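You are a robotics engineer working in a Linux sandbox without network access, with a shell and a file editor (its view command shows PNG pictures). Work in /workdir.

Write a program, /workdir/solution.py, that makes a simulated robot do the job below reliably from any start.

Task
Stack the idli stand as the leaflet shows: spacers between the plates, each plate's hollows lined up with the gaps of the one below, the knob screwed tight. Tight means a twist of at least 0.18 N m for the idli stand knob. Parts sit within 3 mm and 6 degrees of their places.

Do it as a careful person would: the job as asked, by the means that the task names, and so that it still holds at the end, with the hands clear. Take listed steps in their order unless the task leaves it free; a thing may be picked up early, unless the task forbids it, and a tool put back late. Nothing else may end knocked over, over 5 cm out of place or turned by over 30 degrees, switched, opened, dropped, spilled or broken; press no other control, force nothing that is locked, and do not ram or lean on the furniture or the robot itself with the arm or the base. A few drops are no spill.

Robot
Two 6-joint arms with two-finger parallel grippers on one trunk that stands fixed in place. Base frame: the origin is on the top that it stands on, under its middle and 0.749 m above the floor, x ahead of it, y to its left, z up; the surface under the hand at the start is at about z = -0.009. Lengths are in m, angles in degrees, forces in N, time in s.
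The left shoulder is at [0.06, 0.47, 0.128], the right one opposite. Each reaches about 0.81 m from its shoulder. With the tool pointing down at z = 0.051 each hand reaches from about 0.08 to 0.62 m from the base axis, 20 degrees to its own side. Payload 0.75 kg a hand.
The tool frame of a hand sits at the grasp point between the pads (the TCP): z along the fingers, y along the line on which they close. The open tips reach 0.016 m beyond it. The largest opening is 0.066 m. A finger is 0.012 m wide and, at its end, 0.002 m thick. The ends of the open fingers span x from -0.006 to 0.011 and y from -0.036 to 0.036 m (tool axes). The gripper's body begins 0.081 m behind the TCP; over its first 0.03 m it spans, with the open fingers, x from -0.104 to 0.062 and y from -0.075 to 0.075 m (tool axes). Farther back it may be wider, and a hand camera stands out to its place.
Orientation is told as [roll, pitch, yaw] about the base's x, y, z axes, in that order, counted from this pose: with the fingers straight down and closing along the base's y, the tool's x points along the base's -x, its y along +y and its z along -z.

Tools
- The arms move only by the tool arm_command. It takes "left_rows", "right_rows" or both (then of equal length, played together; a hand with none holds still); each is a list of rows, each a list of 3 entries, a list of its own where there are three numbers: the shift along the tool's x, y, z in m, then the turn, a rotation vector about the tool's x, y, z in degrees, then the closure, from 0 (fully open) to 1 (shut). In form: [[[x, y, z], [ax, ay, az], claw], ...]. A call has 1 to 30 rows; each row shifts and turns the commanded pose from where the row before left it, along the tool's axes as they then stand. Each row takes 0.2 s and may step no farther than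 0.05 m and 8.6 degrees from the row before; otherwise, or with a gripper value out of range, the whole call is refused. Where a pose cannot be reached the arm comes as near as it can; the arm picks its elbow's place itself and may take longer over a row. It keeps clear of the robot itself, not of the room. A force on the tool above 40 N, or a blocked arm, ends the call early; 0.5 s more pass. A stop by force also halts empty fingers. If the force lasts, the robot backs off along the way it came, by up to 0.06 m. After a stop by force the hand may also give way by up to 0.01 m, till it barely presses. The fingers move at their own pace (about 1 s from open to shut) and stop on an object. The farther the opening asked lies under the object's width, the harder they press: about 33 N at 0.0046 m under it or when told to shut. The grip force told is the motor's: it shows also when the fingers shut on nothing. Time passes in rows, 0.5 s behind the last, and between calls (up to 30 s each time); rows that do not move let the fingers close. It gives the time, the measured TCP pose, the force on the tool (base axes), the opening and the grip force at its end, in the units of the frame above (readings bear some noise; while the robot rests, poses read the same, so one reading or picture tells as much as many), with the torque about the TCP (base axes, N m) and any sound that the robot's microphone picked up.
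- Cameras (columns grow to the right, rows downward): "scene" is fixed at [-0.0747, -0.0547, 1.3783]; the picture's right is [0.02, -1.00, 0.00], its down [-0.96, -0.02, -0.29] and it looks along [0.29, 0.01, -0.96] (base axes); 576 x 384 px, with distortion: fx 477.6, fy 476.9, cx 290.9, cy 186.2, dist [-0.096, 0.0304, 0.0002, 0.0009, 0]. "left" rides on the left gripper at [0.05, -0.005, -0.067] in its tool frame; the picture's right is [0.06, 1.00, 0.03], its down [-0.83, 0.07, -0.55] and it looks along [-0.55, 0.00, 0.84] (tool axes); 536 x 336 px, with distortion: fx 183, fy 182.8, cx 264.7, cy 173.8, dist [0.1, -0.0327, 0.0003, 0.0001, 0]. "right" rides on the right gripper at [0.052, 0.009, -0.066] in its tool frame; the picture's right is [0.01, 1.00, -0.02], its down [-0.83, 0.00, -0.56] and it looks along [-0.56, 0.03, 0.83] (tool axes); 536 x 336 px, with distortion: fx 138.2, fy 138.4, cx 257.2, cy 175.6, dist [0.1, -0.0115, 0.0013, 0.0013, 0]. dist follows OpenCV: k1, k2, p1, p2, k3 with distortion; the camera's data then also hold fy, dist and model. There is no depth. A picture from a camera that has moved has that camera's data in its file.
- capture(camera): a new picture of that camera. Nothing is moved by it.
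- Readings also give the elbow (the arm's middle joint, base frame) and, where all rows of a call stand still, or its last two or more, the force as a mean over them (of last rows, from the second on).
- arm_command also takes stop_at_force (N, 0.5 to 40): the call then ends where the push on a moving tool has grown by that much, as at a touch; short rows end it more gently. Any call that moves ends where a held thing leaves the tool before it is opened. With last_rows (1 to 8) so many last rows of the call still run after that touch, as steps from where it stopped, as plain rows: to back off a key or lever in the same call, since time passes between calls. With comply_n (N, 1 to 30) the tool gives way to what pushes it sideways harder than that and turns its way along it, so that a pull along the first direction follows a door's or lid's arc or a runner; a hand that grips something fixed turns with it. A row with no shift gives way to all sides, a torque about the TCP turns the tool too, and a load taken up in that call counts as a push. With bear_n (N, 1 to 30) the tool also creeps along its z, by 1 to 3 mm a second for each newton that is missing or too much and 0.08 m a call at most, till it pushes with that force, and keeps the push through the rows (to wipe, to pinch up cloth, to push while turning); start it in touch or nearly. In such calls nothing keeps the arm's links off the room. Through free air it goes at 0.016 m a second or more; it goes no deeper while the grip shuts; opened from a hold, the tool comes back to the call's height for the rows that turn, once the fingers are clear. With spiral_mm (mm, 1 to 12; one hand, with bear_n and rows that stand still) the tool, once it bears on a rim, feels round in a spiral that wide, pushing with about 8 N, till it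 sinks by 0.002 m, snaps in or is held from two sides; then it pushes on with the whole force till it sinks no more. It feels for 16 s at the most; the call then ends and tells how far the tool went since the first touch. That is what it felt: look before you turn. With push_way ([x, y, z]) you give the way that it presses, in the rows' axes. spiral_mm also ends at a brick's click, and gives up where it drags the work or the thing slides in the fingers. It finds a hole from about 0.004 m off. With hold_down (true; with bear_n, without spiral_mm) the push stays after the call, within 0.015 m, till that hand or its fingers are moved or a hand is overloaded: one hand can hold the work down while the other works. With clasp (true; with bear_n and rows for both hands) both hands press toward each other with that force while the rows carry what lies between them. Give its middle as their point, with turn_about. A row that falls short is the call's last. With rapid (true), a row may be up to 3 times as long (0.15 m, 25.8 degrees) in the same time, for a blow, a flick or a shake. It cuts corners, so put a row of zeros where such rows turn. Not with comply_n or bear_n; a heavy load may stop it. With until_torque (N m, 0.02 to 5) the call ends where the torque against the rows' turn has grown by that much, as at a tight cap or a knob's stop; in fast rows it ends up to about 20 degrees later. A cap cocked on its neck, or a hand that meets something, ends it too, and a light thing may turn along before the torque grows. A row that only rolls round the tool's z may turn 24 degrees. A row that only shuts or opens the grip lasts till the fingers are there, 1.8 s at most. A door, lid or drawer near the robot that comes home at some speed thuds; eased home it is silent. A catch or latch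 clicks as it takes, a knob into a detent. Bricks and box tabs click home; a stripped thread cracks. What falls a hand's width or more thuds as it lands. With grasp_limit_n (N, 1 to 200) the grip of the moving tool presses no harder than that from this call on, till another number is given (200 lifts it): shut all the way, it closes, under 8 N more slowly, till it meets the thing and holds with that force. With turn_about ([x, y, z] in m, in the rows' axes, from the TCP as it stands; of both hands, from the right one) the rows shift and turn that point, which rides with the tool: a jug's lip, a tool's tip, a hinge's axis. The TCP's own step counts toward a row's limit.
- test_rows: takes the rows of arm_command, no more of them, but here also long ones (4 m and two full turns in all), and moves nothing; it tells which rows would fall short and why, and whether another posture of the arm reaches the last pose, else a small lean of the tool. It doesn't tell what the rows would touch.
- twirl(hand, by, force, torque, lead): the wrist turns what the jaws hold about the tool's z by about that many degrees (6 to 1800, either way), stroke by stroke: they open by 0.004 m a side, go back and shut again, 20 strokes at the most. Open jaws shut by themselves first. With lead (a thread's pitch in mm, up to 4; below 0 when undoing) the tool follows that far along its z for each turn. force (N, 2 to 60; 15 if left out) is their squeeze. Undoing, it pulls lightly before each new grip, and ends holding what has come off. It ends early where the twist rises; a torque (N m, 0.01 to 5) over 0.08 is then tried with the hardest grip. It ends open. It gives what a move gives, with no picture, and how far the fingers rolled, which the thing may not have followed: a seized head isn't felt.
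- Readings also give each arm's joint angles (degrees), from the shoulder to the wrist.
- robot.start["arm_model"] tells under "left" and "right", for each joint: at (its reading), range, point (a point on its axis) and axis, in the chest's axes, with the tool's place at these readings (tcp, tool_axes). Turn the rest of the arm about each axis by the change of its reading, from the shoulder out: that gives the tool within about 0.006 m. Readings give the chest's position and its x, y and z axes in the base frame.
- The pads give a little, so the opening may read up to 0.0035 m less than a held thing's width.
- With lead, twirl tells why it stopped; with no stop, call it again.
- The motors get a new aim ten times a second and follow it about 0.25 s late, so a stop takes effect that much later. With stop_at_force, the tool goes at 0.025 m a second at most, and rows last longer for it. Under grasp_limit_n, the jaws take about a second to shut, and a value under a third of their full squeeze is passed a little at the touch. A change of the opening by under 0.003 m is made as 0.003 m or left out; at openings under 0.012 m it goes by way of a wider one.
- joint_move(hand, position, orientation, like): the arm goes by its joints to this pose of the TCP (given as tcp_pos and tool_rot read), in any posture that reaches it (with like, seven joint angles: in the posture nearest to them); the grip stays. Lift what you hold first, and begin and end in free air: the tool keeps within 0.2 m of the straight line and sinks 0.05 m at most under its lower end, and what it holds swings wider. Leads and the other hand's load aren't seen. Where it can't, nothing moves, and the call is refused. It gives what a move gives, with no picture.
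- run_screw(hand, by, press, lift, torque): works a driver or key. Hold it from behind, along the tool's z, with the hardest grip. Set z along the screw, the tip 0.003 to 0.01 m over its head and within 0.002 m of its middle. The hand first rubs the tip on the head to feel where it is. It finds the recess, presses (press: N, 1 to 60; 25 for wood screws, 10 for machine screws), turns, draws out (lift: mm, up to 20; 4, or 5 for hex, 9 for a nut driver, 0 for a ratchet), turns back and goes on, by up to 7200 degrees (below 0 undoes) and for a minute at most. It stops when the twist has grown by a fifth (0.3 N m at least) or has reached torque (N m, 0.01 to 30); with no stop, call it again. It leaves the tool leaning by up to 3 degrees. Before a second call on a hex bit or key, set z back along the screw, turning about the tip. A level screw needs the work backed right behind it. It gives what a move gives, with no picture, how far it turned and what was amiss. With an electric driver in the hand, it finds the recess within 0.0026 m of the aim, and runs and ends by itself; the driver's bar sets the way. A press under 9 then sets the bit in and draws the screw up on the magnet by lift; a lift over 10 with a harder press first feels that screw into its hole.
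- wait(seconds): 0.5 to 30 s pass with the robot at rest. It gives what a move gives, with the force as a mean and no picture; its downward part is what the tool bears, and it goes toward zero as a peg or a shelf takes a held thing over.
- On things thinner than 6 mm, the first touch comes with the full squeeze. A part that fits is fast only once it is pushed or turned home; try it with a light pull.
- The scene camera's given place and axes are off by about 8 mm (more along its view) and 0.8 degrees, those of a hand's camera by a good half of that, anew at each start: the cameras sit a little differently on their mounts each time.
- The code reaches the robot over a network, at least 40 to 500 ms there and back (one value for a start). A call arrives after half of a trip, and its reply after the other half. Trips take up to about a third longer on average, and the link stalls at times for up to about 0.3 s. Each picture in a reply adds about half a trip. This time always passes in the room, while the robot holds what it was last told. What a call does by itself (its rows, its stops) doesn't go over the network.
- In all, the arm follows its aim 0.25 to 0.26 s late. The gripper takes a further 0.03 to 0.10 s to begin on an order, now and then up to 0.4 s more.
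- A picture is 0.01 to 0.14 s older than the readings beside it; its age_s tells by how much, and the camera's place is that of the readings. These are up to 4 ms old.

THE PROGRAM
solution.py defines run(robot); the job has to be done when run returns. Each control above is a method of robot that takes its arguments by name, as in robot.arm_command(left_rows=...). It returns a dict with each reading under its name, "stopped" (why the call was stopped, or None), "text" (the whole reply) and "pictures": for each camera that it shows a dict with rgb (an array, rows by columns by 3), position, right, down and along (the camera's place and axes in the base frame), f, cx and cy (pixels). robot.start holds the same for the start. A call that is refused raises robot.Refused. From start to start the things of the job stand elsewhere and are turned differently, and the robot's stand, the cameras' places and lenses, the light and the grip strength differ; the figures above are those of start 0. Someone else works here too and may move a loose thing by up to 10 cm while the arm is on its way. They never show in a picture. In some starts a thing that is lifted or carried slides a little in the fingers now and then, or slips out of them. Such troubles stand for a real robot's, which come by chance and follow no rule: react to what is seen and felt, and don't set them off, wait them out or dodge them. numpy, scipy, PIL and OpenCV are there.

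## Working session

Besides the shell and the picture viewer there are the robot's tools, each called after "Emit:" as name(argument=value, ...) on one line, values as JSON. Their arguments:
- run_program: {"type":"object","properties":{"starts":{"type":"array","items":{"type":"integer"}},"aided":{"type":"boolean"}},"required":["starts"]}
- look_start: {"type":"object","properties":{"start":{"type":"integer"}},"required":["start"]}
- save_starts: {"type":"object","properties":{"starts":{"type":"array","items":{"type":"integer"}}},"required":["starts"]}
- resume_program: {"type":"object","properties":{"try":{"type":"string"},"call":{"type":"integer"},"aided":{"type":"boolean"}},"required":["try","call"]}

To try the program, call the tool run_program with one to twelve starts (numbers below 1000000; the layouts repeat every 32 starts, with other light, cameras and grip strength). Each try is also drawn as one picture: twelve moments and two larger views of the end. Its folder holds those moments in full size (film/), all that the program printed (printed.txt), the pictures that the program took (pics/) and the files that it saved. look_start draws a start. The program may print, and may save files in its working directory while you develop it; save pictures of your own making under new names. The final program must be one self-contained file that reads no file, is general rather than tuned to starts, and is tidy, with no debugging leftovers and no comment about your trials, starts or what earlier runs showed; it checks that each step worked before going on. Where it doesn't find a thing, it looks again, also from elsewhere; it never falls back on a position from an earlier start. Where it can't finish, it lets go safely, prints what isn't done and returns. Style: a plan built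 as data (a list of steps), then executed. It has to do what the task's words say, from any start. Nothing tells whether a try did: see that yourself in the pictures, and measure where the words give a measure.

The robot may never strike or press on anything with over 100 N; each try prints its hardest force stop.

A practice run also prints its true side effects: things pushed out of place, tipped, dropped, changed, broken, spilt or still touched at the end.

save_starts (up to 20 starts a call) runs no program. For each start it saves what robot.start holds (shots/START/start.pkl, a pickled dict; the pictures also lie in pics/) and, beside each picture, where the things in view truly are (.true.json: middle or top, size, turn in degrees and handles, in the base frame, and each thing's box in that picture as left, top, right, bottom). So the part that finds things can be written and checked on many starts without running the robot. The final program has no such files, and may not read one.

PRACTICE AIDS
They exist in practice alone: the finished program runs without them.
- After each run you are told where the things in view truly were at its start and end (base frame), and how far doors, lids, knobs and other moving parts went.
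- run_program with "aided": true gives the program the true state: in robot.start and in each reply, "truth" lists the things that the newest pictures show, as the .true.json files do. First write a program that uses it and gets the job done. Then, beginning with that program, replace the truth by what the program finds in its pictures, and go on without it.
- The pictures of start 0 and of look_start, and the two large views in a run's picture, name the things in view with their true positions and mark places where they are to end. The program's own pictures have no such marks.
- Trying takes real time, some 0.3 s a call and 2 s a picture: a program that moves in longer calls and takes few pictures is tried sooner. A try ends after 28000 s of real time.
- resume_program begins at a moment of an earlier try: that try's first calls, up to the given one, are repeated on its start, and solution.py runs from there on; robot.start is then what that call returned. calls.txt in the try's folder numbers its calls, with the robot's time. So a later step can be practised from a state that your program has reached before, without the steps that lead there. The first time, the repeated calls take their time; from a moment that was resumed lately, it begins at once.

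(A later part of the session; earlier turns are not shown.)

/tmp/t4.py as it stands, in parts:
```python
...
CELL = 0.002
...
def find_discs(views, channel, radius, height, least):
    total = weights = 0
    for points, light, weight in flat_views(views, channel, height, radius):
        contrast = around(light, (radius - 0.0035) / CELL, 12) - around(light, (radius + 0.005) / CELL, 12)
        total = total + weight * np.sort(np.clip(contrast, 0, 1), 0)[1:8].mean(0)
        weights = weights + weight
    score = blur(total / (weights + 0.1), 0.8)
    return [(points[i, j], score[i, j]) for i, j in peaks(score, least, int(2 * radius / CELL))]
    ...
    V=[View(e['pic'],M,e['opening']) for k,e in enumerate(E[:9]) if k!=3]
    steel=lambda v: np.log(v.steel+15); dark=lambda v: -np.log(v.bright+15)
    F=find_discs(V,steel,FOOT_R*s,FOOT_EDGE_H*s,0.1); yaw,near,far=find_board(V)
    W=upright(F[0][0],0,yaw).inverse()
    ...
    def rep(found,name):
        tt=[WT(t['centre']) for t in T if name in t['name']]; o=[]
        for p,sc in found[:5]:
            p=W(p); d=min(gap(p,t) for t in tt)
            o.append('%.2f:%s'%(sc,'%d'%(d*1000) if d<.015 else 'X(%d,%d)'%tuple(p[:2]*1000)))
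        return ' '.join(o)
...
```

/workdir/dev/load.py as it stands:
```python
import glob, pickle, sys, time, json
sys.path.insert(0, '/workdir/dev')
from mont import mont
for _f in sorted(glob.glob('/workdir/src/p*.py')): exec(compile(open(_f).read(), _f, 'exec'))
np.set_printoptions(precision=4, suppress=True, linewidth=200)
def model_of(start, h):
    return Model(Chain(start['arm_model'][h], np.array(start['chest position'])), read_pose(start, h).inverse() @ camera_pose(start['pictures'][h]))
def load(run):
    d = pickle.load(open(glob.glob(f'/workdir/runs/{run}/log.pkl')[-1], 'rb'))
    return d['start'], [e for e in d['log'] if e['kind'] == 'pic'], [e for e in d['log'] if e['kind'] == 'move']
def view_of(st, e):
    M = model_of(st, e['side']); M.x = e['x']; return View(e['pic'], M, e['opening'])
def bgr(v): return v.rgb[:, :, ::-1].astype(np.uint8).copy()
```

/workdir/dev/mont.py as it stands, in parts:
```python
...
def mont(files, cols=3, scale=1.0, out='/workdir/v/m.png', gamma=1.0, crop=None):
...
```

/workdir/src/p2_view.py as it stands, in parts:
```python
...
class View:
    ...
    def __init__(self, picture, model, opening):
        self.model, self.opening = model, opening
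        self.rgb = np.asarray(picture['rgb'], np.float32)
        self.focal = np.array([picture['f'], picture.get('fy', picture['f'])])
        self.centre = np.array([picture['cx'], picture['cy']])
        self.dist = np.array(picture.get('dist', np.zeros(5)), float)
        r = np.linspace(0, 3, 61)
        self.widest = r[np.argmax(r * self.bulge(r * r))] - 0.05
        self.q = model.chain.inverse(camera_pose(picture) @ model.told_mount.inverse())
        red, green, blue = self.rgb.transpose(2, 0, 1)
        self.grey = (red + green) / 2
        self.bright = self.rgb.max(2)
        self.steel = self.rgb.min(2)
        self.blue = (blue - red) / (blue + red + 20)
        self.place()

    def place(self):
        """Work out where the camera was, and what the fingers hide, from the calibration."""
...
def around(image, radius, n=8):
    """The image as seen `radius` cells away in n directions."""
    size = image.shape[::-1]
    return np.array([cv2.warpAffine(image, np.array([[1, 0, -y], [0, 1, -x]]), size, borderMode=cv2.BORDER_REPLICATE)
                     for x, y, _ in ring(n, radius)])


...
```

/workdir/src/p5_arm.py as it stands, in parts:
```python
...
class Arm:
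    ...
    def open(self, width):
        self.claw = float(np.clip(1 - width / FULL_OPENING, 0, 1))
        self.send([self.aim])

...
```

View /workdir/v/m.png

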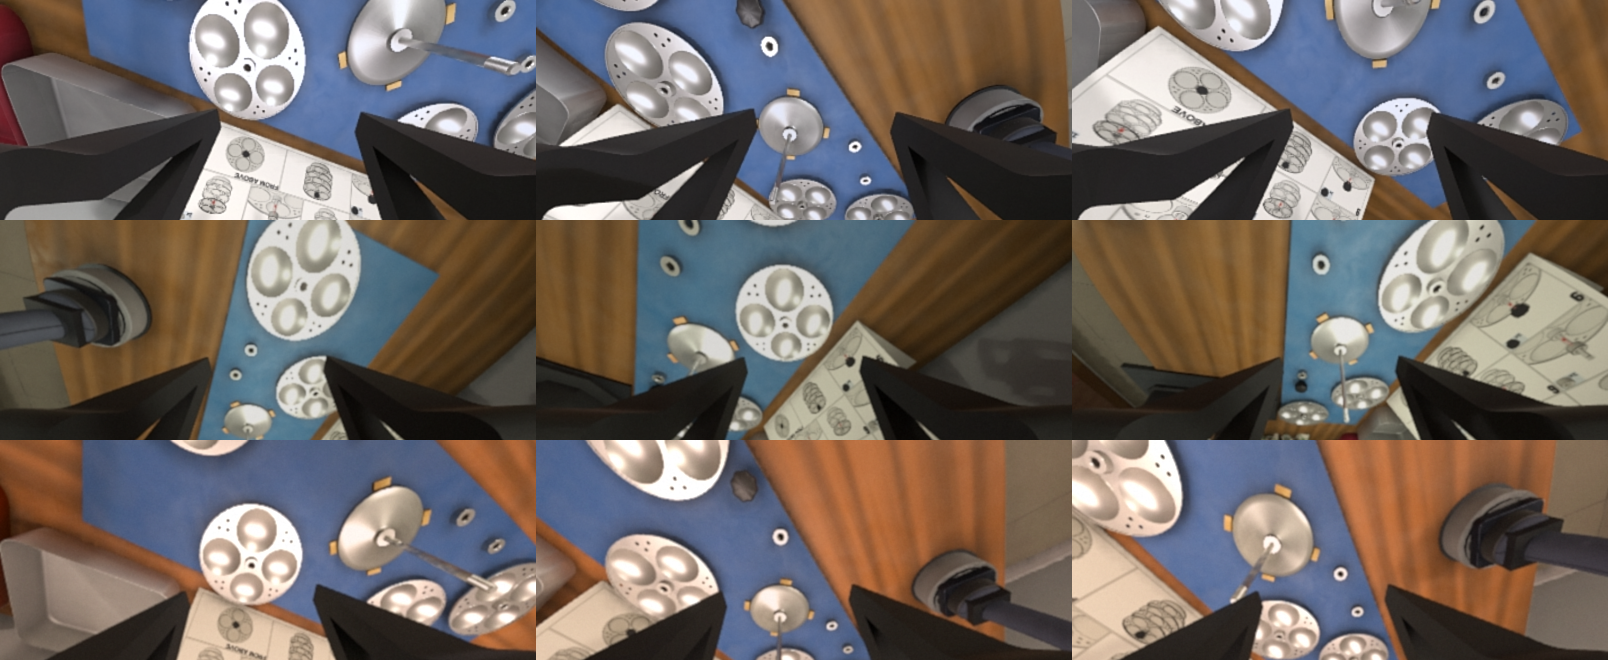

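```bash
cd /workdir && python - <<'E'
p='src/p2_view.py'; s=open(p).read()
s=s.replace('''        self.place()

    def place''','''        cast = np.median(self.blue[self.steel >= np.percentile(self.steel, 94)])
        self.tint = np.minimum(np.abs(self.blue - np.clip(cast, -0.13, 0.13)) / 0.3, 1)
        self.place()

    def place''')
open(p,'w').write(s)
s=open('/tmp/t4.py').read()
s=s.replace("steel=lambda v: np.log(v.steel+15); dark=lambda v: -np.log(v.bright+15)","steel=lambda v: (np.log(v.steel+15)*0.7-v.tint)/1.4; dark=lambda v: (-np.log(v.bright+15)*0.7-v.tint)/1.2")
s=s.replace("F=find_discs(V,steel,","F=find_discs(V,lambda v:-v.tint,").replace("(radius - 0.0035)","(0.75 * radius)").replace("(radius + 0.005)","(1.15 * radius + 0.004)")
open('/tmp/t4.py','w').write(s)
E
export OMP_NUM_THREADS=1; (python /tmp/t4.py 32 > /tmp/a.txt &  python /tmp/t4.py 33 > /tmp/b.txt; wait); sort /tmp/a.txt /tmp/b.txt | sed 's/yaw.*\] | sp/sp/' | cut -c1-150
```

```text
32 l foot [0.8, 0.23] sp 0.86:5 0.85:6 0.77:5 0.38:X(-39,-177) 0.17:X(-292,10) | kn 0.69:6 0.30:X(-44,-104) 0.26:X(-68,103) 0.24:X(-55,144) t 3.0
32 r foot [0.67, 0.3] sp 0.73:3 0.70:6 0.65:5 0.37:X(-41,-160) 0.21:X(191,-664) | kn 0.68:4 0.25:X(-56,148) 0.24:X(-70,105) 0.22:X(-43,-102) 0.15:X(-3
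33 l foot [0.84, 0.27] sp 0.89:6 0.88:6 0.77:4 0.32:X(-83,-198) 0.16:X(208,191) | kn 0.65:4 0.30:X(-63,97) 0.29:X(-52,172) 0.28:X(-83,-116) 0.16:X(-36
33 r foot [0.73, 0.3] sp 0.85:7 0.84:6 0.81:8 0.52:X(187,-590) 0.47:X(188,-650) | kn 0.77:7 0.26:X(-46,172) 0.26:X(-54,97) 0.19:X(-75,-114) 0.15:X(22,
34 l foot [0.58, 0.28] sp 0.76:6 0.75:6 0.65:6 0.26:X(-48,-148) 0.18:X(109,-36) | kn 0.67:7 0.29:X(-58,-86) 0.26:X(-64,184) 0.25:X(-58,120) t 3.1
34 r foot [0.65, 0.34] sp 0.84:9 0.76:9 0.74:10 0.33:X(175,-587) 0.30:X(-45,-139) | kn 0.78:9 0.27:X(-62,180) 0.23:X(-55,116) 0.19:X(-54,-92) 0.16:X(-
35 l foot [0.71, 0.4] sp 0.80:8 0.78:8 0.66:6 0.25:X(-70,-185) 0.19:X(-132,412) | kn 0.59:5 0.35:X(-100,-109) 0.25:X(-85,81) 0.23:X(-137,419) 0.20:X(-
35 r foot [0.79, 0.47] sp 0.80:6 0.79:6 0.76:6 0.43:X(164,-594) 0.36:X(-64,-170) | kn 0.84:7 0.25:X(-55,168) 0.23:X(-205,-329) 0.22:X(2,-524) 0.22:X(-
36 l foot [0.84, 0.43] sp 0.81:4 0.79:4 0.66:3 0.32:X(-66,-176) 0.20:X(-233,19) | kn 0.46:4 0.29:X(-62,104) 0.28:X(-66,-90) 0.24:X(-60,178) 0.17:X(125
36 r foot [0.82, 0.48] sp 0.80:4 0.78:3 0.77:3 0.45:X(-62,-168) 0.29:X(187,-656) | kn 0.68:4 0.29:X(-62,97) 0.27:X(-59,169) 0.26:X(-69,-96) 0.22:X(-29
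37 l foot [0.66, 0.27] sp 0.72:3 0.70:1 0.60:2 0.29:X(-65,-170) 0.18:X(215,198) | kn 0.49:1 0.27:X(-45,-93) 0.23:X(-57,121) 0.21:X(-91,187) 0.16:X(-33
37 r foot [0.67, 0.44] sp 0.68:4 0.66:3 0.63:4 0.39:X(-63,-166) 0.22:X(180,-601) | kn 0.63:4 0.28:X(-58,108) 0.26:X(-84,177) 0.23:X(-45,-105) 0.18:X(-
38 l foot [0.83, 0.3] sp 0.88:5 0.81:5 0.62:5 0.21:X(-72,-188) 0.18:X(215,185) | kn 0.48:2 0.29:X(-66,104) 0.28:X(-73,-116) 0.26:X(-50,143) 0.18:X(-17
38 r foot [0.91, 0.39] sp 0.89:1 0.88:2 0.88:1 0.45:X(-72,-176) 0.37:X(181,-596) | kn 0.83:1 0.28:X(-65,100) 0.27:X(-50,143) 0.26:X(-73,-120) 0.19:X(5
39 l foot [0.61, 0.43] sp 0.67:7 0.65:8 0.64:6 0.21:X(-59,-194) 0.21:X(-203,428) | kn 0.60:6 0.30:X(-75,-111) 0.22:X(-60,128) 0.21:X(-61,199) 0.21:X(-
39 r foot [0.63, 0.44] sp 0.73:9 0.71:9 0.66:8 0.39:X(159,-587) 0.34:X(160,-660) | kn 0.64:6 0.23:X(-69,184) 0.22:X(-70,116) 0.20:X(-328,74) 0.17:X(-3
40 l foot [0.62, 0.42] sp 0.63:1 0.61:2 0.42:4 0.17:X(216,196) 0.16:X(43,-41) | kn 0.29:X(-62,127) 0.28:X(-49,187) 0.27:X(-62,-106) 0.27:X(-61,-138) 0
40 r foot [0.67, 0.52] sp 0.66:1 0.59:2 0.56:0 0.43:X(-54,-152) 0.26:X(184,-604) | kn 0.79:2 0.30:X(-47,179) 0.24:X(-60,-110) 0.24:X(-61,121) 0.21:X(-
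41 l foot [0.69, 0.33] sp 0.66:3 0.66:3 0.55:3 0.26:X(-49,-183) 0.16:X(213,203) | kn 0.63:4 0.28:X(-67,-121) 0.26:X(-68,106) 0.22:X(-61,160) 0.19:X(-3
41 r foot [0.76, 0.44] sp 0.71:2 0.70:2 0.63:2 0.45:X(171,-662) 0.44:X(-48,-169) | kn 0.76:1 0.29:X(-67,99) 0.27:X(-59,156) 0.24:X(-69,-126) 0.21:X(-3
42 l foot [0.64, 0.35] sp 0.76:7 0.73:6 0.51:6 0.16:X(214,214) 0.15:X(-82,-184) | kn 0.33:11 0.30:X(-69,100) 0.28:X(-65,188) 0.27:X(-82,-102) 0.16:X(-
42 r foot [0.67, 0.52] sp 0.74:6 0.70:8 0.67:7 0.31:X(-72,-194) 0.20:X(-29,-350) | kn 0.65:8 0.31:X(-67,79) 0.30:X(-64,165) 0.25:X(-81,-123) 0.21:X(-3
43 l foot [0.72, 0.46] sp 0.81:9 0.78:8 0.58:8 0.30:X(-79,-158) 0.21:X(209,206) | kn 0.61:8 0.27:X(-69,-107) 0.27:X(-78,100) 0.24:X(-51,187) 0.19:X(-7
43 r foot [0.64, 0.57] sp 0.79:6 0.78:8 0.77:7 0.42:X(-61,-148) 0.22:X(11,-521) | kn 0.68:7 0.29:X(-40,181) 0.28:X(-67,94) 0.24:X(-56,-113) 0.23:X(-29
```

```bash
cd /workdir && python - <<'E'
s=open('/tmp/t4.py').read()
a=s.index("        contrast = around"); b=s.index("        weights = weights + weight")
s=s[:a]+'''        contrast = sum(around(light, (radius - band) / CELL, 12) - around(light, (radius + band + 0.001) / CELL, 12)
                       for band in (0.002, 0.003 + radius / 10)) / 2
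        total = total + weight * np.sort(np.clip(contrast, 0, 1), 0)[1:7].mean(0)
'''+s[b:]
s=s.replace("found[:5]","found[:4]")
open('/tmp/t4.py','w').write(s)
E
export OMP_NUM_THREADS=1; (python /tmp/t4.py 32 > /tmp/a.txt &  python /tmp/t4.py 33 > /tmp/b.txt; wait); sort /tmp/a.txt /tmp/b.txt | sed 's/yaw.*\] | sp/sp/' | cut -c1-115
python - <<'E'
exec(open('/workdir/dev/load.py').read())
ims=[]
for run in ('011_start18',):
    st,P,Mv=load(run); ims+=[P[k]['pic']['rgb'][:220,100:436,::-1].copy() for k in range(92,102)]
st,P,Mv=load('014_start18'); ims+=[P[k]['pic']['rgb'][:220,100:436,::-1].copy() for k in (1,3,8,30,-1)]
mont(ims,5,1)
E
```

```text
32 l foot [0.49] sp 0.76:0 0.74:0 0.67:1 0.31:X(-41,-171) | kn 0.52:2 0.22:X(-45,-98) 0.19:X(-69,109) 0.17:X(-56,15
32 r foot [0.41, 0.14] sp 0.61:0 0.59:2 0.54:2 0.28:X(-40,-164) | kn 0.53:1 0.19:X(-56,144) 0.18:X(-71,101) 0.16:X(
33 l foot [0.49, 0.14] sp 0.77:0 0.74:0 0.64:1 0.24:X(-84,-192) | kn 0.49:1 0.22:X(-63,103) 0.21:X(-53,178) 0.21:X(
33 r foot [0.44, 0.13] sp 0.76:1 0.75:1 0.70:0 0.43:X(180,-591) | kn 0.62:0 0.20:X(-53,172) 0.19:X(-62,97) t 3.5
34 l foot [0.33, 0.11] sp 0.64:1 0.63:2 0.53:0 0.18:X(-46,-154) | kn 0.49:1 0.22:X(-57,-93) 0.20:X(-57,113) 0.19:X(
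34 r foot [0.4, 0.16] sp 0.74:0 0.65:1 0.64:1 0.28:X(174,-595) | kn 0.62:0 0.20:X(-63,170) 0.17:X(-58,107) t 3.3
35 l foot [0.42, 0.17] sp 0.71:3 0.68:3 0.53:1 0.16:X(-68,-181) | kn 0.41:1 0.26:X(-96,-108) 0.18:X(-83,83) t 3.6
35 r foot [0.46, 0.19] sp 0.71:2 0.70:1 0.67:3 0.35:X(163,-602) | kn 0.68:0 0.19:X(-56,160) 0.16:X(-95,-115) 0.16:X
36 l foot [0.54, 0.19] sp 0.71:1 0.69:1 0.58:0 0.21:X(-64,-178) | kn 0.32:0 0.21:X(-61,99) 0.21:X(-64,-94) 0.17:X(-
36 r foot [0.56, 0.27] sp 0.70:2 0.69:1 0.66:1 0.31:X(-61,-173) | kn 0.56:1 0.22:X(-61,93) 0.20:X(-57,165) 0.19:X(-
37 l foot [0.43, 0.11] sp 0.63:4 0.61:1 0.51:1 0.24:X(-65,-166) | kn 0.36:3 0.21:X(-45,-91) 0.17:X(-57,123) t 3.4
37 r foot [0.43, 0.2] sp 0.59:3 0.56:1 0.53:2 0.31:X(-62,-162) | kn 0.50:1 0.21:X(-58,112) 0.20:X(-82,181) 0.18:X(-
38 l foot [0.53, 0.16] sp 0.79:1 0.71:2 0.54:1 | kn 0.34:4 0.22:X(-73,-112) 0.21:X(-66,108) 0.20:X(-50,147) t 3.4
38 r foot [0.64, 0.18] sp 0.80:1 0.80:1 0.79:2 0.30:X(181,-596) | kn 0.67:1 0.21:X(-65,100) 0.20:X(-50,143) 0.19:X(
39 l foot [0.36, 0.16] sp 0.57:1 0.56:1 0.53:1 | kn 0.42:1 0.22:X(-77,-117) 0.16:X(-61,122) 0.15:X(-62,192) t 3.3
39 r foot [0.38, 0.17] sp 0.64:2 0.62:0 0.58:1 0.31:X(166,-589) | kn 0.51:1 0.16:X(-62,181) 0.16:X(-64,112) t 3.5
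40 l foot [0.37, 0.2] sp 0.54:1 0.52:2 0.35:4 | kn 0.21:X(-62,127) 0.20:X(-49,187) 0.20:X(-62,-106) 0.19:X(-61,-138
40 r foot [0.46, 0.23] sp 0.57:1 0.51:2 0.48:0 0.31:X(-54,-152) | kn 0.64:2 0.22:X(-47,179) 0.18:X(-60,-110) 0.17:X
41 l foot [0.48, 0.13] sp 0.59:1 0.58:1 0.48:1 0.21:X(-49,-181) | kn 0.46:2 0.20:X(-67,-119) 0.19:X(-68,108) 0.16:X
41 r foot [0.53, 0.19] sp 0.62:0 0.62:0 0.56:1 0.39:X(169,-666) | kn 0.59:1 0.21:X(-69,97) 0.19:X(-63,153) 0.18:X(-
42 l foot [0.38, 0.17] sp 0.65:1 0.63:0 0.44:1 | kn 0.24:4 0.22:X(-69,94) 0.21:X(-83,-108) 0.20:X(-68,182) t 3.5
42 r foot [0.43, 0.23] sp 0.62:2 0.59:0 0.54:1 0.23:X(-72,-186) | kn 0.52:0 0.23:X(-69,87) 0.22:X(-68,174) 0.20:X(-
43 l foot [0.39, 0.21] sp 0.71:5 0.68:4 0.48:5 0.25:X(-75,-158) | kn 0.45:4 0.20:X(-66,-107) 0.19:X(-74,99) 0.18:X(
43 r foot [0.35, 0.24] sp 0.68:4 0.68:6 0.67:5 0.30:X(-66,-152) | kn 0.54:5 0.21:X(-45,178) 0.21:X(-71,91) 0.17:X(-
```

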